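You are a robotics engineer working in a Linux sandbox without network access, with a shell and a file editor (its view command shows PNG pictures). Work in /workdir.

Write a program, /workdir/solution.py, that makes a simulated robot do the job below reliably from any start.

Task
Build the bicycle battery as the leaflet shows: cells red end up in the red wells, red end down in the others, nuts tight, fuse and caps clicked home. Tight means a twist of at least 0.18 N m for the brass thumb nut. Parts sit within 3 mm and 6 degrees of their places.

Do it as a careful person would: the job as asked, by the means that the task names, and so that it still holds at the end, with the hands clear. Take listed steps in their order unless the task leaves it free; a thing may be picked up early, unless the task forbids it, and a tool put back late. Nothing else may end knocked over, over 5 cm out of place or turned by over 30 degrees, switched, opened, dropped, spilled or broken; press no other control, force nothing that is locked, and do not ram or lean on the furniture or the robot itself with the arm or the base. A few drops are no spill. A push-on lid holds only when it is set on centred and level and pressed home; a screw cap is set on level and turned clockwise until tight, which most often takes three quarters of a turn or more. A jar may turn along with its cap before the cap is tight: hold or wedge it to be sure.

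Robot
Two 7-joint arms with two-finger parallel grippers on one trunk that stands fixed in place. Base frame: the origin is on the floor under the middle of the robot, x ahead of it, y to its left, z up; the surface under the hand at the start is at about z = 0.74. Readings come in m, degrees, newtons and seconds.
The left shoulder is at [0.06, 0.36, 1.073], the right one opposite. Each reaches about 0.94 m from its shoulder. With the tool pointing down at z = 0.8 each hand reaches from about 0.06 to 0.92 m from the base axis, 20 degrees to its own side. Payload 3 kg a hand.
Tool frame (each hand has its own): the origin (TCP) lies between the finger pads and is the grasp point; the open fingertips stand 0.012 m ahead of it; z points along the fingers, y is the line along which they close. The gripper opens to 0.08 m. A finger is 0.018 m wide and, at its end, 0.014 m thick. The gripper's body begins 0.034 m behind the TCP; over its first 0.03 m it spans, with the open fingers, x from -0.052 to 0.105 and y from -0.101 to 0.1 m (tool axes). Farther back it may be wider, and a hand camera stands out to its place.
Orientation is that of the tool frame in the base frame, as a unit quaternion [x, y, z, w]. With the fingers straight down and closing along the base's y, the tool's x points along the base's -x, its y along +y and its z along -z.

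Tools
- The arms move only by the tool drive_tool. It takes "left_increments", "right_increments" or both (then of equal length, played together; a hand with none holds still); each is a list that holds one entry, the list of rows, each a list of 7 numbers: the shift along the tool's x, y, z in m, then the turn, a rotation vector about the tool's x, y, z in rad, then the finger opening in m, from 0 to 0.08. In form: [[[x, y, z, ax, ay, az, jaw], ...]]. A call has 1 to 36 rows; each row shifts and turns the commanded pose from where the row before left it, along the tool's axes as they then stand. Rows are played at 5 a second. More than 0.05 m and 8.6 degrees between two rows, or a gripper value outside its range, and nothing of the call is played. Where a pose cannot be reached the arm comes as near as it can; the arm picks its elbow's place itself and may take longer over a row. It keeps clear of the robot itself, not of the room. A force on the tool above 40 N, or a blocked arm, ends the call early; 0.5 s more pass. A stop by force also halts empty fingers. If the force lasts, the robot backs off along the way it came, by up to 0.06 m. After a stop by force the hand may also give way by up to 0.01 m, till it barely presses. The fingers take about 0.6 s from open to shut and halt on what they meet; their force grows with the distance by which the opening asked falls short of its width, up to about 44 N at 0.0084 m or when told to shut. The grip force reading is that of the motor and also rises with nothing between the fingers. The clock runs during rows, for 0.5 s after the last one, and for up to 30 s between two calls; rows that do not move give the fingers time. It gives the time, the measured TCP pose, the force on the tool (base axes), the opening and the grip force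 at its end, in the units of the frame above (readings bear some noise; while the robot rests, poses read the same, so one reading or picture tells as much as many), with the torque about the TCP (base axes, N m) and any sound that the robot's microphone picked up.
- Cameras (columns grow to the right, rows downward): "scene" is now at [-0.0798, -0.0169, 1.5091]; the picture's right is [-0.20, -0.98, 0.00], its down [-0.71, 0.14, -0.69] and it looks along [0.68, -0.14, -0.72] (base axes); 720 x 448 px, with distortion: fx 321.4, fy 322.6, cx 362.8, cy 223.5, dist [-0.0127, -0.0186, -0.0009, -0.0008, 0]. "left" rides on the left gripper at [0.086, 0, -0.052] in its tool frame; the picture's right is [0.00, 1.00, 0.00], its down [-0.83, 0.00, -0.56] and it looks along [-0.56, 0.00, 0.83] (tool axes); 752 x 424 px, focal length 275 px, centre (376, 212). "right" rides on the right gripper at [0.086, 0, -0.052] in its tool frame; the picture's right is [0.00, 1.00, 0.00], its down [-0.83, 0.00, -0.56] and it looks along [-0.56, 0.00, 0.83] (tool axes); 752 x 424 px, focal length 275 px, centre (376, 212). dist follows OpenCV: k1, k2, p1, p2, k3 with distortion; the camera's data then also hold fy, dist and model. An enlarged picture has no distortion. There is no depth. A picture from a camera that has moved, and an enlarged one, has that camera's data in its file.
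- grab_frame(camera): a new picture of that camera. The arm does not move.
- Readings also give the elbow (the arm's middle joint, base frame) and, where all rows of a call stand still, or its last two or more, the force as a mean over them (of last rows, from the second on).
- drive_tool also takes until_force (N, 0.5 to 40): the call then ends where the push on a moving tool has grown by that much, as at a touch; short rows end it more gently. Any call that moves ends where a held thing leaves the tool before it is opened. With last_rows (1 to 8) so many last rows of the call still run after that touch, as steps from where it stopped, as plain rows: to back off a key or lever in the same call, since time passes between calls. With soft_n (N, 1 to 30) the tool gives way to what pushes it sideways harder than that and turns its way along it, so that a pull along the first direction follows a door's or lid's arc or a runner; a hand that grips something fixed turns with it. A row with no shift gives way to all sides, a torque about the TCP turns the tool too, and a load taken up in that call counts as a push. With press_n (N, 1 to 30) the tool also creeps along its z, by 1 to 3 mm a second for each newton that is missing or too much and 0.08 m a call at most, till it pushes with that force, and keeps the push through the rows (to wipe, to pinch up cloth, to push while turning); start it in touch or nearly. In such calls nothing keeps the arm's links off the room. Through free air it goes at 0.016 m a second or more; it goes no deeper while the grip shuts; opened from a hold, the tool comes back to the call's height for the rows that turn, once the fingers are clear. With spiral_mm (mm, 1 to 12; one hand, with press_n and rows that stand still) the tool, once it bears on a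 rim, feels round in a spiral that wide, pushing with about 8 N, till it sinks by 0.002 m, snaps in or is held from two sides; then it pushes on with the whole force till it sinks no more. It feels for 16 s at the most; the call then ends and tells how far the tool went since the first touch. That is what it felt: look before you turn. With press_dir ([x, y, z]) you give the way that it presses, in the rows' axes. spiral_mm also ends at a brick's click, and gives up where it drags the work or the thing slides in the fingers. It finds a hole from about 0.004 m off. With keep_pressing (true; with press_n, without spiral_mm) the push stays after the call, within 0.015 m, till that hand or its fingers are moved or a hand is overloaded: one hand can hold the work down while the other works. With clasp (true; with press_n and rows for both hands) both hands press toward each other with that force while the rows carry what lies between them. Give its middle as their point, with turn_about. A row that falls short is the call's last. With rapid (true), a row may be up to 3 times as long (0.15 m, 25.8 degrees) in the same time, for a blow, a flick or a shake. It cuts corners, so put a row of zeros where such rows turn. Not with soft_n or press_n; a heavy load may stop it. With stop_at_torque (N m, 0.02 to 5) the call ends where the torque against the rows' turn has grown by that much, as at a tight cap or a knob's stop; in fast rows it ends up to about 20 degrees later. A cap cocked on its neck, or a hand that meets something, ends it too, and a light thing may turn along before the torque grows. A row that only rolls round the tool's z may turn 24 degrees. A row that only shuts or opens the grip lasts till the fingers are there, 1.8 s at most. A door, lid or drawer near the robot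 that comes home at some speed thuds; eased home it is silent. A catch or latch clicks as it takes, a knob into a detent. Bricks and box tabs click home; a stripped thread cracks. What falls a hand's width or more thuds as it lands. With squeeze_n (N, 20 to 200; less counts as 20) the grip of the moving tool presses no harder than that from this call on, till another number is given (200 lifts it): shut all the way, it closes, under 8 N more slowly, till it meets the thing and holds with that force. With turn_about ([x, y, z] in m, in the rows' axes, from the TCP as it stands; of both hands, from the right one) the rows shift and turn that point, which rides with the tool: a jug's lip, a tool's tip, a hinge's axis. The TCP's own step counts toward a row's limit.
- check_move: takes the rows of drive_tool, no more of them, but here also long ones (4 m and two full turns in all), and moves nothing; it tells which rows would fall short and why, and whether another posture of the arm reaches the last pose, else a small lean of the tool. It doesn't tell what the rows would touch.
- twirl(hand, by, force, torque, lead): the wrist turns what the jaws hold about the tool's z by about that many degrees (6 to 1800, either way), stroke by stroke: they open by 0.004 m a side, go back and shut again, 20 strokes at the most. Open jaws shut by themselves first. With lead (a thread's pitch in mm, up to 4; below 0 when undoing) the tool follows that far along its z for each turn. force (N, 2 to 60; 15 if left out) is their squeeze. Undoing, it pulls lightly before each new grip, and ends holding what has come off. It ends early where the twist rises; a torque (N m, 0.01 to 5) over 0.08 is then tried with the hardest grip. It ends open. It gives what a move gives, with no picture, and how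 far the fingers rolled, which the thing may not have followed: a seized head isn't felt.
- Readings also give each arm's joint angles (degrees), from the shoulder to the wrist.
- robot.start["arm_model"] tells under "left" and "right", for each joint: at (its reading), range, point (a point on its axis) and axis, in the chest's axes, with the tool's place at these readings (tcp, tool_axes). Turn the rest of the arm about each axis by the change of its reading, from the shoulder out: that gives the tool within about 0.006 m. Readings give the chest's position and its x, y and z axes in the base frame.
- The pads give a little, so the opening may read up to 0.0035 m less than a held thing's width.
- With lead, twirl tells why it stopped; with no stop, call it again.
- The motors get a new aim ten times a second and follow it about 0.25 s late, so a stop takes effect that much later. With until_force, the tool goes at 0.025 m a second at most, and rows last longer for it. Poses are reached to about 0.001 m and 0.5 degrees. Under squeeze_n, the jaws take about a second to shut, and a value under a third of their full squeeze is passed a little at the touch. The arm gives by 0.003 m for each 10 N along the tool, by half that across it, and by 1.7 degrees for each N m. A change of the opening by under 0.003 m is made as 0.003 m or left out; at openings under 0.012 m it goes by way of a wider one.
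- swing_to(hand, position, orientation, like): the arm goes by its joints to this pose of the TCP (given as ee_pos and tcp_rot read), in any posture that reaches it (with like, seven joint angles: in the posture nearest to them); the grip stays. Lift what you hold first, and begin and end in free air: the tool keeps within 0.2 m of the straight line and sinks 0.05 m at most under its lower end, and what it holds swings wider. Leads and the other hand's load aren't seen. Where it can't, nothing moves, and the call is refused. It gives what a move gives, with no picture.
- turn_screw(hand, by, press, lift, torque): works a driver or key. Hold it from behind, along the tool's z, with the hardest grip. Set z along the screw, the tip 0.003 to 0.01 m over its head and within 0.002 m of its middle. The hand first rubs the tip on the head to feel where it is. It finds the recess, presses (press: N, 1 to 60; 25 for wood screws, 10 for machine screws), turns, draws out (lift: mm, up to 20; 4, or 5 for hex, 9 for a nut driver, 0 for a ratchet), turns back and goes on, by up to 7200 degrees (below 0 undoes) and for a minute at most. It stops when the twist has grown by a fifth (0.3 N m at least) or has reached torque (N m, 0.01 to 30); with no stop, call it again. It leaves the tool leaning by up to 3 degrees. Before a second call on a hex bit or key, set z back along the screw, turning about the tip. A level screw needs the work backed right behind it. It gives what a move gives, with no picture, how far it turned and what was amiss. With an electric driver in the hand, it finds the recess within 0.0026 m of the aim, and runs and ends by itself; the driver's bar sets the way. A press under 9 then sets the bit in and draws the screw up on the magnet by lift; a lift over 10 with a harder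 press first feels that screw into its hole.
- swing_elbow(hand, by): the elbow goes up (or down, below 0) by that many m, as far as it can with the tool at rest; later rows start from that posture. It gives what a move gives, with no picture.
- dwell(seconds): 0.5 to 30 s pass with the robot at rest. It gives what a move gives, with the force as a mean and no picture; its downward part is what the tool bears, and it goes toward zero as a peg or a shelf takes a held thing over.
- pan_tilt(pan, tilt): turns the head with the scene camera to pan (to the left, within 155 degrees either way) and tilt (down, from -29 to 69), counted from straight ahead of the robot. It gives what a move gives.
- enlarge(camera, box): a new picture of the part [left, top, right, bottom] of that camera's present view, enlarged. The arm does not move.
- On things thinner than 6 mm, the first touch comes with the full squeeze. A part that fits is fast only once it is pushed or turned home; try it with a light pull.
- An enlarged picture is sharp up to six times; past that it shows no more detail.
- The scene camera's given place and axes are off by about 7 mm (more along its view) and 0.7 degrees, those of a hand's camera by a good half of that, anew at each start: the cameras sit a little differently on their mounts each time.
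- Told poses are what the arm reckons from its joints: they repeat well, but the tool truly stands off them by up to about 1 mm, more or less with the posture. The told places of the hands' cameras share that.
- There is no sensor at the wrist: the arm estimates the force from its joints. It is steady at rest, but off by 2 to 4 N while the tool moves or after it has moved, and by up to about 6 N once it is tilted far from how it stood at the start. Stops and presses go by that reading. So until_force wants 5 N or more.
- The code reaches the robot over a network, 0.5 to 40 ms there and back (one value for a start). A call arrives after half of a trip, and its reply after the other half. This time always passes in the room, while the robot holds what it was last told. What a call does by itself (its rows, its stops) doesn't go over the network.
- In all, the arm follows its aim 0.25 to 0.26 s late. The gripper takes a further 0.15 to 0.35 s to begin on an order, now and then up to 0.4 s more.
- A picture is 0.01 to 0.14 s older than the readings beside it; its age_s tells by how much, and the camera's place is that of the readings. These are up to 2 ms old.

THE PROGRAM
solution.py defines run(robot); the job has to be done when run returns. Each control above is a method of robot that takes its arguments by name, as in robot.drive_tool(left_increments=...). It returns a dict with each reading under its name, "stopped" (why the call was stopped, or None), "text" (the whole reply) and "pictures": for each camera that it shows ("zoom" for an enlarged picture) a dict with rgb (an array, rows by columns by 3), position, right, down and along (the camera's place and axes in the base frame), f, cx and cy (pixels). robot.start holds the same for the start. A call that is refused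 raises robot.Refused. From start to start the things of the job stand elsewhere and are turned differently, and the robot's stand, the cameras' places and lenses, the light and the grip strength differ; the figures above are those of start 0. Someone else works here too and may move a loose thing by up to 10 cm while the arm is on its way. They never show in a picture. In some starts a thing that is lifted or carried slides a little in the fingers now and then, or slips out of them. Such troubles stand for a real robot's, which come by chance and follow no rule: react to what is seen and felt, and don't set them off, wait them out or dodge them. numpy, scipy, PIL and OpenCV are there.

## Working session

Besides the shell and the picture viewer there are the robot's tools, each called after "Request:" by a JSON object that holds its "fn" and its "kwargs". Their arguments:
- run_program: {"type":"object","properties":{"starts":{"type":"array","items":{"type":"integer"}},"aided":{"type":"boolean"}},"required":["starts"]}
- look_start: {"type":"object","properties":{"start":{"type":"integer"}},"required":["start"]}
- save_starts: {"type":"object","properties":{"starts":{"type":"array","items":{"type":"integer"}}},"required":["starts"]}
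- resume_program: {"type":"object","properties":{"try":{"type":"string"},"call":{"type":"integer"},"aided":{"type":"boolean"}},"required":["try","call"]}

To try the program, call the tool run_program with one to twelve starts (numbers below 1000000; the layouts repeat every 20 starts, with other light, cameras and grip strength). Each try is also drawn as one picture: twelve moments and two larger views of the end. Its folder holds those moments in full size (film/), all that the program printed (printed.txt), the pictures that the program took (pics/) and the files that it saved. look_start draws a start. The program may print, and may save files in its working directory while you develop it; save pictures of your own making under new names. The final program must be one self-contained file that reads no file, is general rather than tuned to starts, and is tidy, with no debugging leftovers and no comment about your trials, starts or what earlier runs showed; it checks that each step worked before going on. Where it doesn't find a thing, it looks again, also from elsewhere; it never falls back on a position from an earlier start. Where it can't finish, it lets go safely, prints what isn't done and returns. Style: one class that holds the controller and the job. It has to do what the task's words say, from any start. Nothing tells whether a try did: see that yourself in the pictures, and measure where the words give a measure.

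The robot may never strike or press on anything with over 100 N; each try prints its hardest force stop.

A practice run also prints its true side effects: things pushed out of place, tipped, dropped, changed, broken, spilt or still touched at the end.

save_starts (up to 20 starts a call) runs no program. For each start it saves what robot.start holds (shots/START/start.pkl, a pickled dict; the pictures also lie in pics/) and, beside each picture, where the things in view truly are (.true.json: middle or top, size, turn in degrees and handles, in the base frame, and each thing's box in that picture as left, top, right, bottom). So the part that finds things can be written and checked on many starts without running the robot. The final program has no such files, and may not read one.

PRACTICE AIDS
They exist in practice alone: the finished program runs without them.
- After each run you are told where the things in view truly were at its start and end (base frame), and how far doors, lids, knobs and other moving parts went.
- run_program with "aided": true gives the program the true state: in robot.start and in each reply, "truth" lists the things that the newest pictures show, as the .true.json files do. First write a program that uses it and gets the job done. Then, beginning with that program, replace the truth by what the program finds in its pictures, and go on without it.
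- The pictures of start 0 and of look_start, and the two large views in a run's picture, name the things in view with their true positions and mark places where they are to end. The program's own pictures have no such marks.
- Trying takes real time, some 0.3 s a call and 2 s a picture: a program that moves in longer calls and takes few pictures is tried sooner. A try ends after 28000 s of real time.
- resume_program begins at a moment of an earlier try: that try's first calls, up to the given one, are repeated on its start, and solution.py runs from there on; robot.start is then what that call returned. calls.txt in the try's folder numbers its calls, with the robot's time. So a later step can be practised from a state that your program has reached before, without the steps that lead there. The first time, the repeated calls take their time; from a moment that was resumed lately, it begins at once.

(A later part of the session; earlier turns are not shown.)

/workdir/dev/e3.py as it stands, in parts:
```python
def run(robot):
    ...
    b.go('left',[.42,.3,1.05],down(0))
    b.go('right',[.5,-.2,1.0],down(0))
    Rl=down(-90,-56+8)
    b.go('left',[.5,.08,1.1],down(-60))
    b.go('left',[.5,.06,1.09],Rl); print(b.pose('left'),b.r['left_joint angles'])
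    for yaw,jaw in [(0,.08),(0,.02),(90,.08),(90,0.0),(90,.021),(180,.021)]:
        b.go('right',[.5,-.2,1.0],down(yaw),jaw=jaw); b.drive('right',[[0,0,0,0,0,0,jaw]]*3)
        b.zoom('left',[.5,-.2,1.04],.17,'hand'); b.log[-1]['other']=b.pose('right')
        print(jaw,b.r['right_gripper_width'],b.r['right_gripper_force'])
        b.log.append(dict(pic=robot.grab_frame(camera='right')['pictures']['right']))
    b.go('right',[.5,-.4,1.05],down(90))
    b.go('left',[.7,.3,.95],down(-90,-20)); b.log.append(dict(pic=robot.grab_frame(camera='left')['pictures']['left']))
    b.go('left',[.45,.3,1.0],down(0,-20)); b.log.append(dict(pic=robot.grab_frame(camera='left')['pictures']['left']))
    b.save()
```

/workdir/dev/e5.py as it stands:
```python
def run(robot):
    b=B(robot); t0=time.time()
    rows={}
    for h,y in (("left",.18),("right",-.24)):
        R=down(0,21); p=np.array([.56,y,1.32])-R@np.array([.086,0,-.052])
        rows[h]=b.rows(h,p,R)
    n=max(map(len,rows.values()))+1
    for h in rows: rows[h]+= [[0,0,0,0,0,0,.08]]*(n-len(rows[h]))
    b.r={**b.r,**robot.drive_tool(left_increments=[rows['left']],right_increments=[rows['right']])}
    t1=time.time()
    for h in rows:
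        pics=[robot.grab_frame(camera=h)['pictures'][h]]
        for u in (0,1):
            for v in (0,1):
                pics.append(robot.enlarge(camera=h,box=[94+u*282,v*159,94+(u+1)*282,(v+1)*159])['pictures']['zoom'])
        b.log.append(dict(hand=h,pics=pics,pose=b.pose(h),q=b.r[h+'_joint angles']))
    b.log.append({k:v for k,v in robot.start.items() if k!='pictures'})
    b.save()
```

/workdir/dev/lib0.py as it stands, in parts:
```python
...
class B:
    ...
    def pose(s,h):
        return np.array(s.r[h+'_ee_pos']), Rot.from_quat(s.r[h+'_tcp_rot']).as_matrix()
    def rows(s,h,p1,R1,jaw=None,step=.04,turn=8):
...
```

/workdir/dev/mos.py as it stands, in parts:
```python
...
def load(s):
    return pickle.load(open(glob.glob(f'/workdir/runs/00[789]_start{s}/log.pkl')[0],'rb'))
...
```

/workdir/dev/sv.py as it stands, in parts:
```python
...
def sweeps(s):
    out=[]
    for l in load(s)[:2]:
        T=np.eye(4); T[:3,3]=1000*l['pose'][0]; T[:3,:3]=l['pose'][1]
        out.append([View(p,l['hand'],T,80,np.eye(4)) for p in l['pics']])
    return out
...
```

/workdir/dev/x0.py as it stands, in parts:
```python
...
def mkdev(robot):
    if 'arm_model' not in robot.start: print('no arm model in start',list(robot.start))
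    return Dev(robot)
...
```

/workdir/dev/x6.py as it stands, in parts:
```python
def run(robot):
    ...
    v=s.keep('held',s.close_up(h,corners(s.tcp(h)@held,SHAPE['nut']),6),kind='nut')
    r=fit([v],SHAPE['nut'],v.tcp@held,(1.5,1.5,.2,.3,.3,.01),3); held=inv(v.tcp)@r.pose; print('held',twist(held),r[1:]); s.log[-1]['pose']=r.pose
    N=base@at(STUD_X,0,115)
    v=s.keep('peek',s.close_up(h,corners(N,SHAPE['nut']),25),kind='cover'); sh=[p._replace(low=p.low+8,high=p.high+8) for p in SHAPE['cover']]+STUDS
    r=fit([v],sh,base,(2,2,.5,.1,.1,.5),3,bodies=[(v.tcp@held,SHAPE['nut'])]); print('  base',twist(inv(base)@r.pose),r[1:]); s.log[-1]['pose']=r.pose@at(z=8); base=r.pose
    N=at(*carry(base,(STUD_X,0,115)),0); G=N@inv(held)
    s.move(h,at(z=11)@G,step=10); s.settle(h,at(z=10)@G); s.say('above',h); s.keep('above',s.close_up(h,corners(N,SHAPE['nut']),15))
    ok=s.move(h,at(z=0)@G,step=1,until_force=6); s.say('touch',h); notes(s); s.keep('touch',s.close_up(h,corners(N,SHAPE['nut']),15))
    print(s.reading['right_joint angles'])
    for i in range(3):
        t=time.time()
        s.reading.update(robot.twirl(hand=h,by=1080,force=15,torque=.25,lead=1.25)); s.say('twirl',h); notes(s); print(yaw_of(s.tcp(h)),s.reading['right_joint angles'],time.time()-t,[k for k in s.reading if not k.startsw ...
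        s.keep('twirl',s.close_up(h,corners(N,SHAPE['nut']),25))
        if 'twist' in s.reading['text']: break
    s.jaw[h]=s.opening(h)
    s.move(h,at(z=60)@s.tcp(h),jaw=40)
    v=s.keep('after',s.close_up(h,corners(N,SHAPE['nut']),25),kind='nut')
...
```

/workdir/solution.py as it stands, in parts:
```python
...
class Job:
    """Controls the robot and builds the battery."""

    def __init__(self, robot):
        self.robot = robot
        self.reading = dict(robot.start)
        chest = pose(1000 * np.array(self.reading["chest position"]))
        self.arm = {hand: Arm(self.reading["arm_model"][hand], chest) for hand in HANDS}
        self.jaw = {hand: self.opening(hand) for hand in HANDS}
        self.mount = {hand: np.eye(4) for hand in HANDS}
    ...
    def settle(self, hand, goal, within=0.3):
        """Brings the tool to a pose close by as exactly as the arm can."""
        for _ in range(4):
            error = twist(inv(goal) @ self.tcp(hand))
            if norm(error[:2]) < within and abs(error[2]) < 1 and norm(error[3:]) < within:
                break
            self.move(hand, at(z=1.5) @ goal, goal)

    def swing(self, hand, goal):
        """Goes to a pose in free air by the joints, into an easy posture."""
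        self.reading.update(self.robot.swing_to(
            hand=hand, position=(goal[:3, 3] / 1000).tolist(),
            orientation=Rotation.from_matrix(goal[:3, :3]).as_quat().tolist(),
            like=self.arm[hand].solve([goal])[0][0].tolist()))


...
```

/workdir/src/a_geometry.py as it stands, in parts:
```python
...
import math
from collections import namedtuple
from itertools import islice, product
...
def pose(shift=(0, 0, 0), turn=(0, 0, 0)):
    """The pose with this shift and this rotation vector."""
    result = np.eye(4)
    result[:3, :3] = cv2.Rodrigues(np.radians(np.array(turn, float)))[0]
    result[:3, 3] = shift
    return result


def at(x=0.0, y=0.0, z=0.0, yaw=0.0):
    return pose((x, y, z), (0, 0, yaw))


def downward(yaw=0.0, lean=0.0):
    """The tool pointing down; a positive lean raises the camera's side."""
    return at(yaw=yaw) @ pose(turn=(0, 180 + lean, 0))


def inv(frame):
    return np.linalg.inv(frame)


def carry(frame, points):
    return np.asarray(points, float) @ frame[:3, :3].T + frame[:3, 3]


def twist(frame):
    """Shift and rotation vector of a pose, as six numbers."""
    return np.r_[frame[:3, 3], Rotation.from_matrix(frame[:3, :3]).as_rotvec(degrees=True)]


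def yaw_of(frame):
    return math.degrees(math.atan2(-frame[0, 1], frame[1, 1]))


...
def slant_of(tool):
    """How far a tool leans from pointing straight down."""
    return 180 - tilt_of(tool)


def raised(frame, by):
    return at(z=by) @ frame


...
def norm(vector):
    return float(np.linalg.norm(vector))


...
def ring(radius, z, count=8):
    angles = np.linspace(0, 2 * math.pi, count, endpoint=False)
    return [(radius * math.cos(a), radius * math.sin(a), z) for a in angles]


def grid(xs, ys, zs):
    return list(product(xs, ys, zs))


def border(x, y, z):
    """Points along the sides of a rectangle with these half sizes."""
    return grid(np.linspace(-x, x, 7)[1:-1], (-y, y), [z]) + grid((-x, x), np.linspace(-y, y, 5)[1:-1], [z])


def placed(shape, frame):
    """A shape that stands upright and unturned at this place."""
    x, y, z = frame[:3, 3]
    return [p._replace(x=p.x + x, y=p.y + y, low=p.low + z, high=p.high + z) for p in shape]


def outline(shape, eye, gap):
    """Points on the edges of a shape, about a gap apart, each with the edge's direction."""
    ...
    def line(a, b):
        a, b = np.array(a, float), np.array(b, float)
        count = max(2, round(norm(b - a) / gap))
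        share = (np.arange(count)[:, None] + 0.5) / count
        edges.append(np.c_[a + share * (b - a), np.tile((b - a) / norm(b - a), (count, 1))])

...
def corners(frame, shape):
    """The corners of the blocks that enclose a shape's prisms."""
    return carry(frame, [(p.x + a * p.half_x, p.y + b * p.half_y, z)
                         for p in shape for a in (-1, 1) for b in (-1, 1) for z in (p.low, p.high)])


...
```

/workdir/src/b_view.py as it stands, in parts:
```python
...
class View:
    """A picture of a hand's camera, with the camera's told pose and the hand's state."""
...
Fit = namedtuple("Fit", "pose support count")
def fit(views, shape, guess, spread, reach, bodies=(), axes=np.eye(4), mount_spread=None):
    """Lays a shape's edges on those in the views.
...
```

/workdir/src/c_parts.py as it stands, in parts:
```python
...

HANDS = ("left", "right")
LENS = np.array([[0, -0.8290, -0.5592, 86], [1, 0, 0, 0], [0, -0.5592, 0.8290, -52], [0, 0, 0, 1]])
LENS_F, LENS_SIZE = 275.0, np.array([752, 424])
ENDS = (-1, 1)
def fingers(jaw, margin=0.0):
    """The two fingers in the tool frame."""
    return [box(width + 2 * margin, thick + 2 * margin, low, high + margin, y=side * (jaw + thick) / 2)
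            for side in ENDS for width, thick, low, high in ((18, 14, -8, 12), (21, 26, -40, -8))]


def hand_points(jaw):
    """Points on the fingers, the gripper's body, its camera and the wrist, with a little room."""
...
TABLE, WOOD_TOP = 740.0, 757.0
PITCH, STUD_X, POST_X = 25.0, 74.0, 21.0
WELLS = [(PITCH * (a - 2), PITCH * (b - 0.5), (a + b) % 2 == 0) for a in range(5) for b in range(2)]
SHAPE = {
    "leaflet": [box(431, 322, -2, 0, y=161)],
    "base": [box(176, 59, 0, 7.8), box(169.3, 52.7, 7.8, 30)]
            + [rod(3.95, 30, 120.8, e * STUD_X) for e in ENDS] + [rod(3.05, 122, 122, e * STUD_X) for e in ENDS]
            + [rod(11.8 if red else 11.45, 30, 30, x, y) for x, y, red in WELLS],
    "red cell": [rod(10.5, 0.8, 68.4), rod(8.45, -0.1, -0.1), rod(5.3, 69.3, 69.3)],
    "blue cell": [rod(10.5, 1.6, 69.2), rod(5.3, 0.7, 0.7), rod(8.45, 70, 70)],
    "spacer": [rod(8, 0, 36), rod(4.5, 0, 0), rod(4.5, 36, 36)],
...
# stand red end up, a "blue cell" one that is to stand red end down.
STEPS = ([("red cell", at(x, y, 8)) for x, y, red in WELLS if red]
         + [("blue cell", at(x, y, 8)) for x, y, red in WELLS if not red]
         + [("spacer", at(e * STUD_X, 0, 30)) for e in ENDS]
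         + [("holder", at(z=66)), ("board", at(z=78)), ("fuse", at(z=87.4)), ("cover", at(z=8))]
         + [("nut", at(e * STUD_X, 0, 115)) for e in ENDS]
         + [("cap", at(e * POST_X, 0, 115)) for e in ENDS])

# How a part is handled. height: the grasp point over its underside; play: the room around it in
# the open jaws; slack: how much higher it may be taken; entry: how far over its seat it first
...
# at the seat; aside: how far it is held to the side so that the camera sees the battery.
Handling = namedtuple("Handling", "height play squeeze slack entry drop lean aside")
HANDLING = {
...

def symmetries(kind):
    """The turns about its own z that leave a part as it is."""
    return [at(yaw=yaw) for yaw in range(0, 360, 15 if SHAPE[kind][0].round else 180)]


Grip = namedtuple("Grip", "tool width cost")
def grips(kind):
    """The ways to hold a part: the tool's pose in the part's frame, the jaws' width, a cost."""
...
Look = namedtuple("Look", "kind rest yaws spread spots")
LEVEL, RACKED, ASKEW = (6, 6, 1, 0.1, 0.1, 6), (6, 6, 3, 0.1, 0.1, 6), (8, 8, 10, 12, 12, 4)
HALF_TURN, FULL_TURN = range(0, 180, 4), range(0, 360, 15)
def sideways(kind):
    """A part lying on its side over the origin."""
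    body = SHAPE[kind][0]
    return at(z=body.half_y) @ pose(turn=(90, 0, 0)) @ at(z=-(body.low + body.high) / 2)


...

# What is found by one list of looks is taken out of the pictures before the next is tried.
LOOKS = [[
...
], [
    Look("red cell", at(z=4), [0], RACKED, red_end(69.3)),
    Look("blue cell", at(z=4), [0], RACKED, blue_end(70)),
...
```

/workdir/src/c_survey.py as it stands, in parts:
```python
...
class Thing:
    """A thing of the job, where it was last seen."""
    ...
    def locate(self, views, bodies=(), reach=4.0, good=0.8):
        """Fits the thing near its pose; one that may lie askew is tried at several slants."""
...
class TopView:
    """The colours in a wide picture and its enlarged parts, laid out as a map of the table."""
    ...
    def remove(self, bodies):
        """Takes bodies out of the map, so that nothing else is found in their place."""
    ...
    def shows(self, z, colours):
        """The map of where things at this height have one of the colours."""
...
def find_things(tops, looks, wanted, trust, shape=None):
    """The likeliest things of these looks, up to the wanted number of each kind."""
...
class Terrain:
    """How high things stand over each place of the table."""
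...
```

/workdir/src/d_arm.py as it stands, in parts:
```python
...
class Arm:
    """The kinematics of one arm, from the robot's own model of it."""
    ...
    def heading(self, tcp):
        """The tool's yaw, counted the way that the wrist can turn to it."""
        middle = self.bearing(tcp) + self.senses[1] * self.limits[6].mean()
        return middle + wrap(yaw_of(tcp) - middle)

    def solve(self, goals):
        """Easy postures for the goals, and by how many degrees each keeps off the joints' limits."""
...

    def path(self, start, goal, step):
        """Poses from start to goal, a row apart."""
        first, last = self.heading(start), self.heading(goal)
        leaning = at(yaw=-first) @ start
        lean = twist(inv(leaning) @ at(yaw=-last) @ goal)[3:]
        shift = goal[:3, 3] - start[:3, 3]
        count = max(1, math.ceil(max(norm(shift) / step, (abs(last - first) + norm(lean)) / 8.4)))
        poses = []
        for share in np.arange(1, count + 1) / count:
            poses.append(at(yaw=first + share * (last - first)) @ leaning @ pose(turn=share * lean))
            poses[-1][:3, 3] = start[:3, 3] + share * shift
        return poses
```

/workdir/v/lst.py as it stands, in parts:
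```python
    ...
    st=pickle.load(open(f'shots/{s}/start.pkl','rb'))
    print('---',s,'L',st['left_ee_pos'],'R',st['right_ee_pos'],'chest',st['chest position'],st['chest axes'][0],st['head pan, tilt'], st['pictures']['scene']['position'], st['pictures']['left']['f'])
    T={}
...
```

View /workdir/v/a.png

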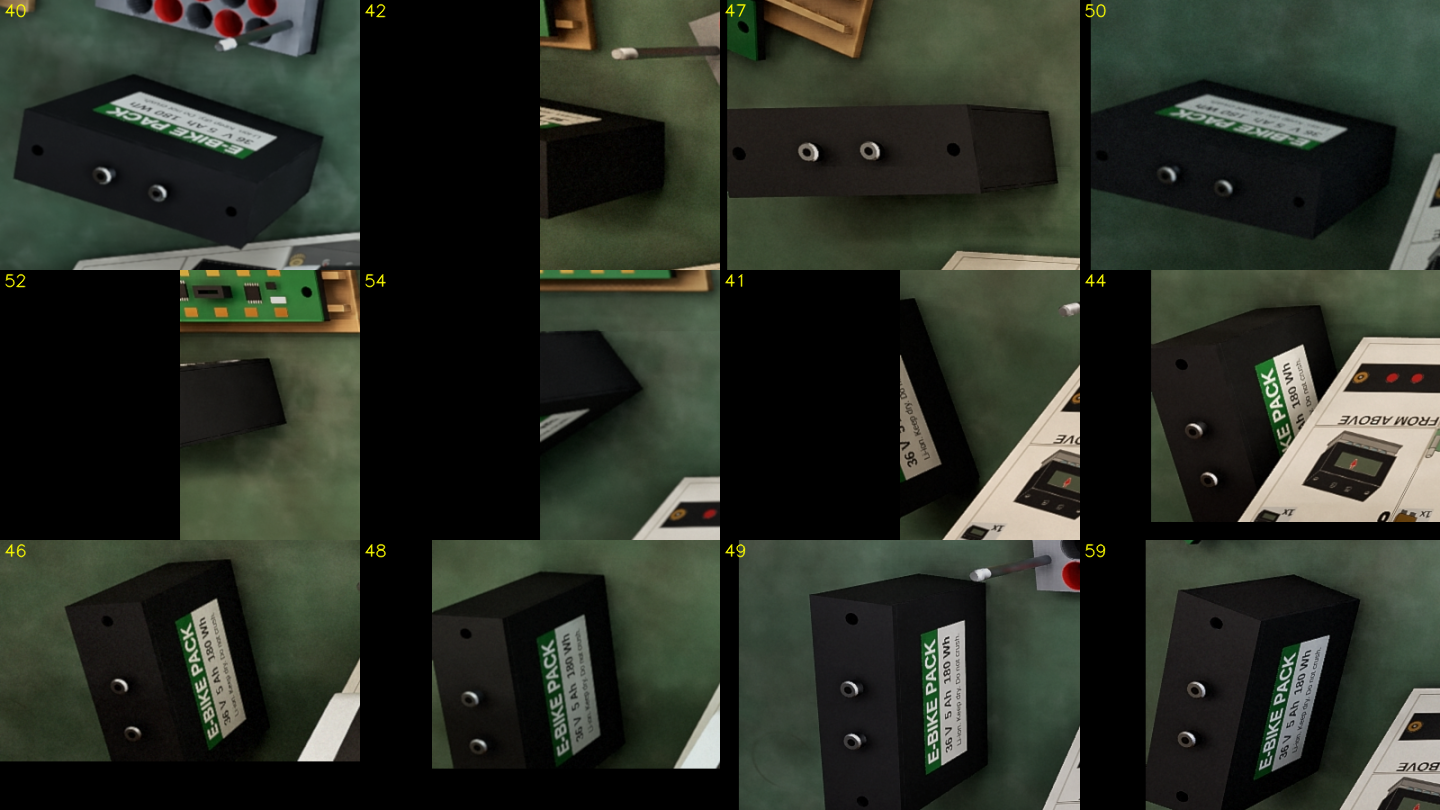

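```bash
cd /workdir; python3 - <<'E'
import re
p='src/c_parts.py'; s=open(p).read()
a=s.index('# What is found by one list of looks')
b=s.index('    Look("red cell", at(z=4), [0], RACKED')
s=s[:a]+'''LEAFLET = Look("leaflet", pose(turn=(57, 0, 0)), range(-130, -49, 2), (12, 12, 1, 1, 1, 2), {
    "white grey": grid(range(-200, 201, 50), (6, 45), [0]) + grid((-210, 210), (25, 65), [0]),
    "table dark": grid(range(-200, 201, 50), [-14], [0]) + grid((-226, 226), (10, 40, 70), [0]),
    "no table": grid(range(-175, 176, 50), (10, 30), [0])})

# What is found by one list of looks is taken out of the pictures before the next is tried.
LOOKS = [[
    Look("cover", at(), HALF_TURN, LEVEL, {
        "dark grey": border(82, 24, 107) + grid((-45, 0, 45), [0], [107]),
        "grey white red": [(x + e * POST_X, y, z) for e in ENDS for x, y, z in ring(4, 114, 4)],
        "dark": [(x + e * POST_X, y, z) for e in ENDS for x, y, z in ring(12, 107, 4)]}),
    Look("holder", at(z=12), HALF_TURN, ASKEW, {
        "orange wood": grid((-80, -68, 68, 80), (-18, -9, 9, 18), [12])
                       + grid((-37.5, -12.5, 12.5, 37.5), (-22, 0, 22), [12]),
        "no orange": border(91, 33, 12),
        "no wood": [(x, y, 12) for x, y, _ in WELLS]}),
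    Look("board", at(z=12), HALF_TURN, ASKEW, {
        "green": grid((-78, -63, 63, 78), (-18, -9, 9, 18), [8]) + grid((-37, -12, 12, 37), (-17, 17), [8]),
        "no green": border(90, 31, 8) + grid((-8, 0, 8), [0], [16])}),
], [
'''+s[b:]
s=s.rstrip('\n')+'''


def battery_look(built, last):
    """How the battery looks with these steps built; last is its pose when it was last seen."""
    tops = [(x, y, 78 if any(norm(seat[:2, 3] - (x, y)) < 1 for _, seat in built) else 30, red)
            for x, y, red in WELLS]
    spots = {"grey white blue" if built else "grey white": border(80, 24, 30) + grid((-68, 68), (-15, 15), [30]),
             "red": [(x, y + e * 7, z) for x, y, z, red in tops if red for e in ENDS],
             "no red": [(x, y, z) for x, y, z, red in tops if not red]}
    for (kind, seat), look in product(built, LOOKS[0]):
        if kind == look.kind:
            spots = {colours: carry(seat, places) for colours, places in look.spots.items()}
    yaws = range(0, 360, 4) if last is None else yaw_of(last) + np.arange(-88, 89, 4)
    return Look("base", at(), yaws, LEVEL, spots)


'''
s=s.replace('''STEPS = ([("red cell", at(x, y, 8)) for x, y, red in WELLS if red]
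         + [("blue cell", at(x, y, 8)) for x, y, red in WELLS if not red]
         + [("spacer", at(e * STUD_X, 0, 30)) for e in ENDS]
         + [("holder", at(z=66)), ("board", at(z=78)), ("fuse", at(z=87.4)), ("cover", at(z=8))]
         + [("nut", at(e * STUD_X, 0, 115)) for e in ENDS]
         + [("cap", at(e * POST_X, 0, 115)) for e in ENDS])
''','''STEPS = ([("red cell", at(x, y, 8)) for x, y, red in WELLS if red]
         + [("blue cell", at(x, y, 8)) for x, y, red in WELLS if not red]
         + [("spacer", at(e * STUD_X, 0, 30)) for e in ENDS]
         + [("holder", at(z=66)), ("board", at(z=78)), ("fuse", at(z=87.4)), ("cover", at(z=8))]
         + [("nut", at(e * STUD_X, 0, 115)) for e in ENDS]
         + [("cap", at(e * POST_X, 0, 115)) for e in ENDS])
SITS_ON = {"fuse": "board", "cap": "cover"}
''')
s=s.replace('HANDS = ("left", "right")','HANDS = {"left": 1, "right": -1}')
open(p,'w').write(s)
p='src/a_geometry.py'; s=open(p).read()
s=s.replace('from collections import namedtuple','from collections import Counter, namedtuple')
open(p,'w').write(s)
p='src/d_arm.py'; s=open(p).read()
s=s.replace('def path(self, start, goal, step):','def path(self, start, goal, step, turn=8.4):').replace('(abs(last - first) + norm(lean)) / 8.4','(abs(last - first) + norm(lean)) / turn')
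open(p,'w').write(s)
E
cat > src/e_job.py <<'E'
# --------------------------------------------------------------------------------------- the job

CLEAR = 885.0  # over this height there is nothing on the table but the leaflet
LOOKOUTS = [[("left", 520, 180), ("right", 520, -240)],
            [("right", 690, -220), ("left", 690, 160)],
            [("left", 480, -50), ("right", 480, 20)],
            [("right", 400, -430), ("left", 400, 380)]]
TILES = [None] + [(94 + 282 * u, 159 * v, 376 + 282 * u, 159 + 159 * v) for u in (0, 1) for v in (0, 1)]
MARGINS = {20: 0, 10: 1, 5: 3, 2: 8}  # room around the hand, and the cost of having no more

Load = namedtuple("Load", "hand kind pose width")
Way = namedtuple("Way", "cost frame tool lift")


class Trouble(Exception):
    """A step went wrong; the table is looked over before it is tried again."""


class Job:
    """Controls the robot and builds the battery."""

    def __init__(self, robot):
        self.robot, self.reading, self.heard = robot, dict(robot.start), ""
        chest = pose(1000 * np.array(self.reading["chest position"]))
        self.arm = {hand: Arm(self.reading["arm_model"][hand], chest) for hand in HANDS}
        self.jaw = {hand: self.opening(hand) for hand in HANDS}
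        self.mount = {hand: np.eye(4) for hand in HANDS}
        self.calibrated, self.out = False, set(HANDS)
        self.todo, self.built, self.things = list(STEPS), [], []
        self.base = self.load = None
        self.wood = self.free = np.zeros(MAP_SIZE, bool)
        self.doubts, self.balked, self.sweeps = [], [], []

    def run(self):
        tries, sure = 0, False
        while self.todo and tries < 12:
            left, tries = len(self.todo), tries + 1
            try:
                if not sure or not (self.load or self.loose()):
                    self.survey()
                sure = True
                self.advance()
            except (Trouble, self.robot.Refused) as trouble:
                print(f"{self.todo[0][0]}: {trouble}")
                sure = False
            if len(self.todo) < left:
                tries, self.balked = 0, []
        self.finish()

    def advance(self):
        """Brings the next part to its seat, or to a place from which that can be done."""
        if self.base is None:
            raise Trouble("the base is not found")
        if not self.calibrated:
            self.calibrate()
        elif self.load:
            self.put()
        elif self.loose():
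            self.take()
        else:
            self.search_seats()

    def finish(self):
        try:
            if self.load:
                self.set_down(self.rests())
        except (Trouble, self.robot.Refused):
            self.let_go()
        try:
            for hand in list(self.out):
                self.park(hand)
        except (Trouble, self.robot.Refused) as trouble:
            print(trouble)
        missing = [f"{count} x {kind}" for kind, count in Counter(kind for kind, _ in self.todo).items()]
        print("Not done: " + ", ".join(missing) if missing else "The battery is built.")

    # ------------------------------------------------------------------------------- readings

    def note(self, reply):
        self.reading.update(reply)
        self.heard += "".join(line for line in reply["text"].splitlines() if line.startswith("heard"))

    def tcp(self, hand):
        frame = pose(1000 * np.array(self.reading[hand + "_ee_pos"], float))
        frame[:3, :3] = Rotation.from_quat(self.reading[hand + "_tcp_rot"]).as_matrix()
        return frame

    def opening(self, hand):
        return float(np.clip(1000 * self.reading[hand + "_gripper_width"], 0, 80))

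    def clicked(self):
        return "snap" in self.heard or "click" in self.heard

    def picture(self, hand, window=None):
        if window is None:
            picture = self.robot.grab_frame(camera=hand)["pictures"][hand]
        else:
            picture = self.robot.enlarge(camera=hand, box=[int(v) for v in window])["pictures"]["zoom"]
        return View(picture, hand, self.tcp(hand), self.opening(hand), self.mount[hand])

    def close_up(self, hand, *bodies, rim=8.0):
        """An enlarged picture that shows the bodies and a rim around them."""
        points = np.vstack([corners(*body) for body in bodies])
        local = carry(inv(self.tcp(hand) @ LENS @ self.mount[hand]), points)
        depth = np.maximum(local[:, 2:], 20)
        low = np.clip((LENS_F * (local[:, :2] - rim) / depth).min(0) + LENS_SIZE / 2, 0, LENS_SIZE)
        high = np.clip((LENS_F * (local[:, :2] + rim) / depth).max(0) + LENS_SIZE / 2, 0, LENS_SIZE)
        size = np.round(LENS_SIZE * np.clip(((high - low) / LENS_SIZE).max(), 0.22, 1))
        corner = np.round(np.clip((low + high - size) / 2, 0, LENS_SIZE - size))
        return self.picture(hand, None if size[0] > 700 else [*corner, *(corner + size)])

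    # --------------------------------------------------------------------------------- moving

    def play(self, hand, poses, **options):
        """Drives the tool through poses a row apart. Tells whether it got to the last."""
        moves = [twist(inv(a) @ b) for a, b in zip([self.tcp(hand), *poses], poses)]
        rows = [[*map(float, move[:3] / 1000), *map(math.radians, move[3:]), self.jaw[hand] / 1000] for move in moves]
        for first in range(0, len(rows), 36):
            self.note(self.robot.drive_tool(**{hand + "_increments": [rows[first:first + 36]]}, **options))
            error = twist(inv(poses[first:first + 36][-1]) @ self.tcp(hand))
            if self.reading["stopped"] or norm(error[:3]) > 10 or norm(error[3:]) > 4:
                return False
        return True

    def move(self, hand, *goals, step=45.0, **options):
        poses = [self.tcp(hand)]
        for goal in goals:
            poses += self.arm[hand].path(poses[-1], goal, step)
        return self.play(hand, poses[1:] + poses[-1:], **options)

    def set_jaw(self, hand, opening, **options):
        self.jaw[hand] = float(min(opening, 80))
        self.play(hand, [self.tcp(hand)] * 2, **options)

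    def settle(self, hand, goal):
        """Brings the tool to a pose close by as exactly as the arm can."""
        for _ in range(4):
            error = twist(inv(goal) @ self.tcp(hand))
            if norm((self.tcp(hand) - goal)[:2, 3]) < 0.3 and norm(error[:3]) < 1 and norm(error[3:]) < 0.35:
                break
            self.move(hand, raised(goal, 1.5), goal)

    def swing(self, hand, goal):
        """Goes to a pose in free air by the joints, into an easy posture."""
        self.note(self.robot.swing_to(
            hand=hand, position=(goal[:3, 3] / 1000).tolist(), like=self.arm[hand].solve([goal])[0][0].tolist(),
            orientation=Rotation.from_matrix(goal[:3, :3]).as_quat().tolist()))

    def bulk(self, hand):
        """Points on a hand and its load, in the tool frame."""
        if not self.holds(hand):
            return hand_points(self.jaw[hand])
        shell = outline(SHAPE[self.load.kind], np.zeros(3), 8)[0]
        return np.r_[hand_points(self.load.width), carry(self.load.pose, shell)]

    def aloft(self, hand, frame):
        """A tool's pose, raised till the hand and its load are over the things on the table."""
        return raised(frame, max(0, CLEAR - carry(frame, self.bulk(hand))[:, 2].min()))

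    def rise(self, hand):
        start, goal = self.tcp(hand), self.aloft(hand, self.tcp(hand))
        if goal[2, 3] > start[2, 3] + 8:
            self.move(hand, raised(start, 3), raised(start, 8), goal, step=20)
            self.check_load()
            if self.tcp(hand)[2, 3] < goal[2, 3] - 10:
                raise Trouble("the hand can't rise")

    def travel(self, hand, goal, jaw=None, parking=False):
        """Goes over everything to a pose aloft of the goal, with the other hand out of the way."""
        for other in set() if parking else self.out - {hand}:
            self.park(other)
        self.out.add(hand)
        self.rise(hand)
        self.jaw[hand] = self.jaw[hand] if jaw is None else float(min(jaw, 80))
        arm, goal = self.arm[hand], self.aloft(hand, goal)
        if np.abs(arm.solve([self.tcp(hand)])[0][0] - self.reading[hand + "_joint angles"]).max() > 35:
            self.move(hand, raised(self.aloft(hand, self.tcp(hand)), 50))
            self.swing(hand, self.tcp(hand))
        start = self.tcp(hand)
        lift = self.terrain().lift(arm.path(start, goal, 15), self.bulk(hand), 20).max()
        detour = [raised(start, lift + 5), raised(goal, lift + 5)] if lift > 0 else []
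        arrived = self.move(hand, *detour, goal)
        self.check_load()
        if not arrived:
            self.balked.append((hand, goal))
            raise Trouble(f"the {hand} arm didn't get there")

    def park(self, hand):
        self.travel(hand, at(330, HANDS[hand] * 560, 1150) @ downward(HANDS[hand] * 30), parking=True)
        self.out.discard(hand)

    # ------------------------------------------------------------------------ what stands where

    def holds(self, hand):
        return self.load is not None and self.load.hand == hand

    def loose(self):
        """The parts on the table that suit the next step."""
        return [thing for thing in self.things if thing.kind == self.todo[0][0]]

    def seats(self):
        return [step for step in self.todo if step[0] == self.todo[0][0]]

    def battery(self):
        return SHAPE["base"] + [prism for kind, seat in self.built for prism in placed(SHAPE[kind], seat)]

    def bodies(self, but=None):
        bodies = [thing.body for thing in self.things if thing is not but]
        return bodies if self.base is None else bodies + [(self.base, self.battery())]

    def terrain(self, but=None):
        return Terrain(self.bodies(but), self.wood)

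    def survey(self):
        """Looks over the table, from more places while a big thing or the next part is missing."""
        self.sweeps = []
        for lookouts in LOOKOUTS:
            for hand, x, y in lookouts:
                if not self.holds(hand):
                    lens = downward(0, 28) @ LENS
                    self.travel(hand, at(*((x, y, 1340) - lens[:3, 3])) @ downward(0, 28), jaw=80)
                    self.sweeps.append([self.picture(hand, tile) for tile in TILES])
            missing = self.identify()
            if not any(missing[kind] for kind in ("leaflet", "base", "cover", "holder", "board", self.todo[0][0])):
                return
        if missing["base"]:
            raise Trouble("the base is not found")

    def identify(self):
        """Finds the things in the survey's pictures. Tells how many of each kind are missing."""
        tops = [TopView(views) for views in self.sweeps]
        wanted = Counter(["leaflet", "base"] + [kind for kind, _ in self.todo[self.load is not None:]])
        self.things = find_things(tops, [LEAFLET], wanted, self.trust)
        for base in find_things(tops, [battery_look(self.built, self.base)], wanted, self.trust, self.battery()):
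            self.base = base.pose
        for looks in LOOKS:
            self.things += find_things(tops, looks, wanted, self.trust)
        free = np.max([top.shows(TABLE, "table") & top.table for top in tops], 0)
        wood = np.max([top.shows(WOOD_TOP - 6, "wood orange") & top.table for top in tops], 0)
        self.free = cv2.morphologyEx(free, cv2.MORPH_CLOSE, np.ones((3, 3))) > 0
        self.wood = cv2.morphologyEx(wood * ~self.free, cv2.MORPH_OPEN, np.ones((3, 3))) > 0
        return wanted

    def trust(self, thing):
        """Less for a thing at a place where a close look has shown none of its kind."""
        return 0.8 ** sum(kind == thing.kind and norm((place - thing.middle)[:2]) < 15 for kind, place in self.doubts)

    def calibrate(self):
        """Finds how each hand's camera sits on its mount, from pictures of the base."""
        for hand in sorted(HANDS, key=lambda hand: hand not in self.out):
            arm, views = self.arm[hand], []
            bearing, away = arm.bearing(self.base), norm(self.base[:2, 3] - arm.shoulder[:2])
            for turn, height, back in ((0, 230, 150), (-85, 270, 0), (-85, 160, 0), (85, 160, 0), (85, 270, 0)):
                place = at(*arm.shoulder[:2], TABLE + height, bearing) @ at(min(away - 20, 720) - back)
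                tool = place @ downward(turn)
                self.travel(hand, raised(tool, self.terrain().lift([tool], self.bulk(hand), 20)[0]), jaw=80)
                views.append(self.close_up(hand, (self.base, SHAPE["base"]), rim=15))
            found = Fit(self.base, 0, 0)
            for reach in (10, 2):
                found = fit(views, SHAPE["base"], at(*found.pose[:2, 3], TABLE, yaw_of(found.pose)),
                            (10, 10, 0.05, 0.05, 0.05, 3), reach, mount_spread=(4, 4, 5, 0.5, 0.5, 0.5))
            if min(fit([view], SHAPE["base"], found.pose, [0.01] * 6, 0).support for view in views) < 0.3:
                raise Trouble("the base is not where it was seen")
            self.base, self.mount[hand] = found.pose, views[0].mount
        for view in sum(self.sweeps, []):
            view.mount = self.mount[view.hand]
        self.identify()
        self.calibrated = True

    def locate_battery(self, view, kind):
        """Fits the battery. Gives its pose by the part on which a part of this kind sits."""
        others = [thing.body for thing in self.things]
        if self.holds(view.hand):
            others.append((view.tcp @ self.load.pose, SHAPE[self.load.kind]))
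        whole = fit([view], self.battery(), self.base, (3, 3, 0.3, 0.05, 0.05, 2), 4, others)
        if whole.support < 0.35:
            raise Trouble("the battery is not where it was seen")
        parts = [(name, placed(SHAPE[name], seat)) for name, seat in [("base", at())] + self.built]
        host = SITS_ON.get(kind, "base")
        others += [(whole.pose, shape) for name, shape in parts if name != host]
        found = fit([view], dict(parts)[host], whole.pose, (0.6, 0.6, 0.2, 0.05, 0.05, 0.4), 1.2, others)
        self.base = at(*whole.pose[:2, 3], TABLE, yaw_of(whole.pose))
        return at(*found.pose[:2, 3], TABLE, yaw_of(found.pose))

    # ------------------------------------------------------------------------------- planning

    def ways(self, kind, frames, holds, terrain, seating):
        """For each hand and grip, the best way to be at a part that is in one of these poses."""
        handling, options, best = HANDLING[kind], [], {}
        most_lift, most_slant = (handling.drop, handling.lean) if seating else (handling.slack, 50)
        for index, grip in enumerate(holds):
            tools = [(frame, frame @ grip.tool) for frame in frames if slant_of(frame @ grip.tool) <= most_slant]
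            if not tools:
                continue
            slants = np.radians([slant_of(tool) for _, tool in tools])
            floor = np.maximum(TABLE + 13 * np.cos(slants) + 8 * np.sin(slants) - [t[2, 3] for _, t in tools], 0)
            points = hand_points(min(grip.width + handling.play, 80))
            lifts = np.array([terrain.lift([tool for _, tool in tools], points, margin) for margin in MARGINS])
            costs = np.array(list(MARGINS.values()))[:, None] + 2 * (lifts - floor) / (most_lift + 2)
            costs[lifts > floor + most_lift] = np.inf
            options += [(index, Way(cost.min() + grip.cost, frame, tool, lift[cost.argmin()]))
                        for (frame, tool), cost, lift in zip(tools, costs.T, lifts.T) if cost.min() < np.inf]
        for hand, arm in self.arm.items() if options else []:
            rooms = arm.solve([raised(way.tool, way.lift) for _, way in options])[1]
            for (index, way), room in zip(options, rooms):
                cost = (way.cost + max(0, 25 - room) / 4 + abs(arm.heading(way.tool) - arm.bearing(way.tool)) / 60
                        + 10 * sum(one == hand and norm(twist(inv(tool) @ way.tool)[[0, 1, 3, 4, 5]]) < 25
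                                   for one, tool in self.balked))
                if room > 6 and ((hand, index) not in best or cost < best[hand, index].cost):
                    best[hand, index] = way._replace(cost=cost)
        return best

    def ways_at(self, frame, holds, terrain, seating):
        kind = self.todo[0][0]
        return self.ways(kind, [frame @ turn for turn in symmetries(kind)], holds, terrain, seating)

    def seat_costs(self):
        """For each hand and grip, what it costs to put the next part on a seat."""
        terrain, costs = self.terrain(), {}
        for kind, seat in self.seats():
            for key, way in self.ways_at(self.base @ seat, grips(kind), terrain, True).items():
                costs[key] = min(costs.get(key, np.inf), way.cost)
        return costs

    def rests(self):
        """Poses in which the next part can be left on a free place of the table."""
        kind = self.todo[0][0]
        room = CELL * cv2.distanceTransform(np.uint8(self.free & (self.terrain().height <= TABLE)), cv2.DIST_L2, 5)
        places = MAP_CORNER + CELL * np.mgrid[:MAP_SIZE[0], :MAP_SIZE[1]].transpose(1, 2, 0)
        size = max(math.hypot(SHAPE[kind][0].half_x, SHAPE[kind][0].half_y), 25)
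        merit = np.where(room > size + 12, np.minimum(room - size, 60), -np.inf)
        merit -= np.linalg.norm(places - (480, 0), axis=2) / 6
        lies = [] if kind == "fuse" else [at(yaw=yaw) for yaw in range(0, 180, 180 if SHAPE[kind][0].round else 45)]
        if kind in ("fuse", "red cell", "blue cell"):
            lies += [at(yaw=yaw) @ sideways(kind) for yaw in range(0, 360, 45)]
        frames = []
        while merit.max() > -np.inf and len(frames) < 4 * len(lies):
            place = places[np.unravel_index(merit.argmax(), MAP_SIZE)]
            frames += [at(*place, TABLE) @ lie for lie in lies]
            merit[np.linalg.norm(places - place, axis=2) < 110] = -np.inf
        return frames

    def relays(self, costs):
        """Each rest with the cost of going on from it. Lowers the grips' costs by going over rests."""
        terrain, frames = self.terrain(), self.rests()
        ways = [self.ways_at(frame, grips(self.todo[0][0]), terrain, False) for frame in frames]
        for _ in range(3):
            onward = [min((way.cost + costs.get(key, np.inf) + 15 for key, way in one.items()), default=np.inf)
                      for one in ways]
            for one, cost in zip(ways, onward):
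                for key, way in one.items():
                    costs[key] = min(costs.get(key, np.inf), way.cost + cost)
        return frames, onward

    def load_way(self, frames, seating):
        """The best way to bring the load into one of these poses, or None."""
        hand, kind, held, width = self.load
        return self.ways(kind, frames, [Grip(inv(held), width, 0)], self.terrain(), seating).get((hand, 0))

    # --------------------------------------------------------------------------- taking a part

    def take(self):
        kind, onward = self.todo[0][0], self.seat_costs()
        holds = grips(kind)
        picks = [(thing, key, way) for thing in self.loose()
                 for key, way in self.ways_at(thing.pose, holds, self.terrain(thing), False).items()]
        if not any(key in onward for _, key, _ in picks):
            self.relays(onward)
        totals = [way.cost + onward.get(key, np.inf) + 3 * (key[0] not in self.out) for _, key, way in picks]
        if min(totals, default=np.inf) == np.inf:
            raise Trouble("no hand can take it")
        thing, (hand, index), way = picks[np.argmin(totals)]
        thing.pose, grip = way.frame, holds[index]
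        self.travel(hand, way.tool, jaw=grip.width + HANDLING[kind].play)
        views = []
        for height in (25, 0):
            views.append(self.close_up(hand, thing.body, rim=6 if views else 14))
            found = thing.locate(views, self.bodies(thing), reach=6 if height else 2)
            if found.support < 0.45:
                self.doubts.append((kind, thing.middle))
                raise Trouble("it is not where it was seen")
            thing.pose = found.pose
            way = self.ways(kind, [thing.pose], [grip], self.terrain(thing), False).get((hand, 0))
            if way is None:
                return
            tool = raised(way.tool, way.lift)
            over = raised(tool, self.tcp(hand)[2, 3] - tool[2, 3])
            if height:
                self.move(hand, over, raised(tool, height), step=15)
            else:
                self.move(hand, over, tool, step=5, until_force=7)
        if self.tcp(hand)[2, 3] > tool[2, 3] + 2:
            self.balked.append((hand, tool))
            raise Trouble("the fingers met something")
        self.grasp(hand, thing, grip)

    def grasp(self, hand, thing, grip):
        """Shuts the jaws on a part and measures how it sits in them, while it still stands."""
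        self.set_jaw(hand, 0, squeeze_n=HANDLING[thing.kind].squeeze)
        if abs(self.opening(hand) - grip.width + 1) > 3.5:
            self.balked.append((hand, self.tcp(hand)))
            self.set_jaw(hand, grip.width + HANDLING[thing.kind].play)
            raise Trouble("the jaws didn't take it")
        view = self.close_up(hand, thing.body)
        tilt = 3 if thing.spread is ASKEW else 0.3
        found = fit([view], thing.shape, thing.pose, (2, 2, tilt, tilt, tilt, 4), 3, self.bodies(thing))
        self.things.remove(thing)
        self.load = Load(hand, thing.kind, inv(view.tcp) @ found.pose, self.opening(hand))
        self.rise(hand)
        self.put()

    def check_load(self):
        if self.load and self.opening(self.load.hand) < self.load.width - 4:
            self.load = None
            raise Trouble("it slipped out of the fingers")

    def measure_load(self, view):
        """Follows the load if it has slid in the fingers. Tells whether its pose is known."""
        shape, guess = SHAPE[self.load.kind], view.tcp @ self.load.pose
        best = Fit(guess, 0.0, 0)
        for slide, turn in product((0, 5), (0, 8, -8, 18, -18)):
            if best.support < 0.65:
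                slid = view.tcp @ pose((0, 0, slide), (0, turn, 0)) @ self.load.pose
                found = fit([view], shape, slid, (2, 0.3, 2, 0.5, 3, 0.5), 3, axes=view.tcp)
                best = max(best, found, key=lambda f: f.support)
        if best.support > 0.4 and np.abs(corners(best.pose, shape) - corners(guess, shape)).max() > 0.8:
            self.load = self.load._replace(pose=inv(view.tcp) @ best.pose)
        return best.support > 0.4

    # -------------------------------------------------------------------------- putting it down

    def put(self):
        kind = self.load.kind
        ways = [(self.load_way([self.base @ step[1] @ turn for turn in symmetries(kind)], True), step)
                for step in self.seats()]
        ways = [(way, step) for way, step in ways if way]
        if ways:
            self.insert(*min(ways, key=lambda pair: pair[0].cost))
        else:
            self.set_down(*self.relays(self.seat_costs()))

    def set_down(self, frames, onward=None):
        """Leaves the load on the table in the handiest of these poses."""
        hand, kind = self.load[:2]
        ways = [self.load_way([frame @ turn for turn in symmetries(kind)], False) for frame in frames]
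        totals = [way.cost + cost if way else np.inf for way, cost in zip(ways, onward or [0] * len(ways))]
        if min(totals, default=np.inf) == np.inf:
            raise Trouble("there is no place for it")
        way = ways[np.argmin(totals)]
        self.travel(hand, way.tool)
        self.move(hand, raised(way.tool, way.lift + 15), step=15)
        self.move(hand, raised(way.tool, way.lift + 4), raised(way.tool, way.lift - 1), step=3, until_force=6)
        self.check_load()
        self.things.append(Thing(kind, way.frame))
        self.let_go()
        self.rise(hand)

    def let_go(self):
        load, self.load = self.load, None
        if load:
            self.set_jaw(load.hand, load.width + HANDLING[load.kind].play)

    def peek(self, hand, tool, aside):
        """Goes to where the camera sees the battery past the load."""
        tools = [self.aloft(hand, self.base @ at(y=e * aside) @ inv(self.base) @ tool) for e in ENDS]
        lifts = self.terrain().lift(tools, self.bulk(hand), 10)
        tools = [raised(tool, lift) for tool, lift in zip(tools, lifts)]
        self.travel(hand, tools[np.argmax(np.minimum(self.arm[hand].solve(tools)[1], 40) - lifts / 4)])
        return self.close_up(hand, (self.base, self.battery()), (self.tcp(hand) @ self.load.pose, SHAPE[self.load.kind]))

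    def insert(self, way, step):
        hand, kind = self.load[:2]
        handling, target = HANDLING[kind], inv(self.base) @ way.frame
        view = self.peek(hand, way.tool, handling.aside)
        if not self.measure_load(view):
            self.set_down(self.rests())
            raise Trouble("it sits oddly in the fingers")
        way = self.load_way([self.locate_battery(view, kind) @ target], True)
        if way is None:
            return
        self.travel(hand, way.tool)
        self.move(hand, raised(way.tool, handling.entry + 4), step=15)
        self.settle(hand, raised(way.tool, handling.entry + 4))
        self.heard, end = "", way.lift or -2.5
        heights = [handling.entry + 2 - 2 * i for i in range(5)] + [end + 4, end + 2]
        heights = sorted({height for height in heights if end < height < handling.entry + 3} | {end}, reverse=True)
        self.move(hand, *[raised(way.tool, height) for height in heights], step=5, until_force=handling.push)
        self.check_load()
        height = self.tcp(hand)[2, 3] - way.tool[2, 3]
        if height > max(way.lift + 2, handling.stands):
            self.rise(hand)
            print(f"{kind}: it didn't go in")
            return
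        if kind == "nut":
            self.screw_down(hand)
        self.let_go()
        self.confirm(hand, step)

    def confirm(self, hand, step):
        """Presses a part home where it needs that, and ticks its step off if it then sits right."""
        kind, seat = step
        self.rise(hand)
        if kind in SITS_ON and not self.clicked():
            self.press(hand, step)
        height = self.height_over_seat(hand, step)
        if height is not None and height > 2 and kind not in ("nut", "spacer"):
            self.press(hand, step)
            height = self.height_over_seat(hand, step)
        if height is None or height > 2.5:
            raise Trouble("it doesn't sit on its seat")
        self.todo = [other for other in self.todo if other is not step]
        self.built.append(step)

    def height_over_seat(self, hand, step):
        """How far a part stands over its seat; None if it is not there."""
        kind, seat = step
        view = self.close_up(hand, (self.base @ seat, SHAPE[kind]), rim=20)
        others = [body for body in self.bodies()]
        fits = [fit([view], SHAPE[kind], raised(self.base @ seat, up), (0.6, 0.6, 3, 0.5, 0.5, 0.5), 2.5, others)
                for up in (0, HANDLING[kind].entry / 2)]
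        best = max(fits, key=lambda f: f.support)
        return (best.pose - self.base @ seat)[2, 3] if best.support > 0.35 else None

    def press(self, hand, step):
        """Pushes a part down with the shut fingers."""
        kind, seat = step
        top = max(prism.high for prism in SHAPE[kind] if prism.x == 0)
        frames = [self.base @ seat @ at(yaw=yaw) for yaw in range(0, 360, 15 if kind == "cap" else 180)]
        ways = self.ways(kind, frames, [Grip(at(z=top + 12) @ downward(), -HANDLING[kind].play, 0)], self.terrain(), True)
        if not ways:
            raise Trouble("no hand can press it")
        hand = hand if (hand, 0) in ways else next(iter(ways))[0]
        tool = ways[hand, 0].tool
        self.travel(hand, tool, jaw=0)
        self.move(hand, raised(tool, min(HANDLING[kind].entry, 20) + 3), step=10)
        self.move(hand, raised(tool, -12), step=1.5, until_force=27)
        self.jaw[hand] = 40.0
        self.rise(hand)

    def search_seats(self):
        raise Trouble("it is not found")

    def screw_down(self, hand):
        raise Trouble("not written")


def run(robot):
    Job(robot).run()
E
python3 - <<'E'
p='/workdir/src/c_parts.py'; s=open(p).read()
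a=s.index('Handling = namedtuple'); b=s.index('def symmetries')
s=s[:a]+'''Handling = namedtuple("Handling", "height play squeeze slack entry drop lean aside push stands")
HANDLING = {
    "red cell": Handling(69, 10, 30, 1, 22, 17, 25, 0, 7, 0),
    "blue cell": Handling(69, 10, 30, 1, 22, 17, 25, 0, 7, 0),
    "spacer": Handling(39, 12, 30, 1, 92, 45, 25, 0, 7, 0),
    "holder": Handling(13.5, 10, 30, 5, 56, 8, 30, 115, 7, 0),
    "board": Handling(21, 10, 30, 1, 44, 4, 25, 115, 7, 0),
    "fuse": Handling(20, 12, 40, 2.5, 7, 6, 50, 0, 10, 5.5),
    "cover": Handling(101, 18, 40, 1, 82, 1, 25, 170, 7, 0),
    "nut": Handling(13.5, 12, 40, 1, 7, 1, 4, 0, 6, 8),
    "cap": Handling(14, 12, 30, 1, 7, 1, 12, 0, 12, 8),
}


'''+s[b:]
open(p,'w').write(s)
E
./mk; ls /workdir/runs/015_start0; ls /workdir/runs/015_start0/pics | wc -l
```

```text
calls.txt
film
film.png
log.pkl
pics
printed.txt
solution.py
36
```

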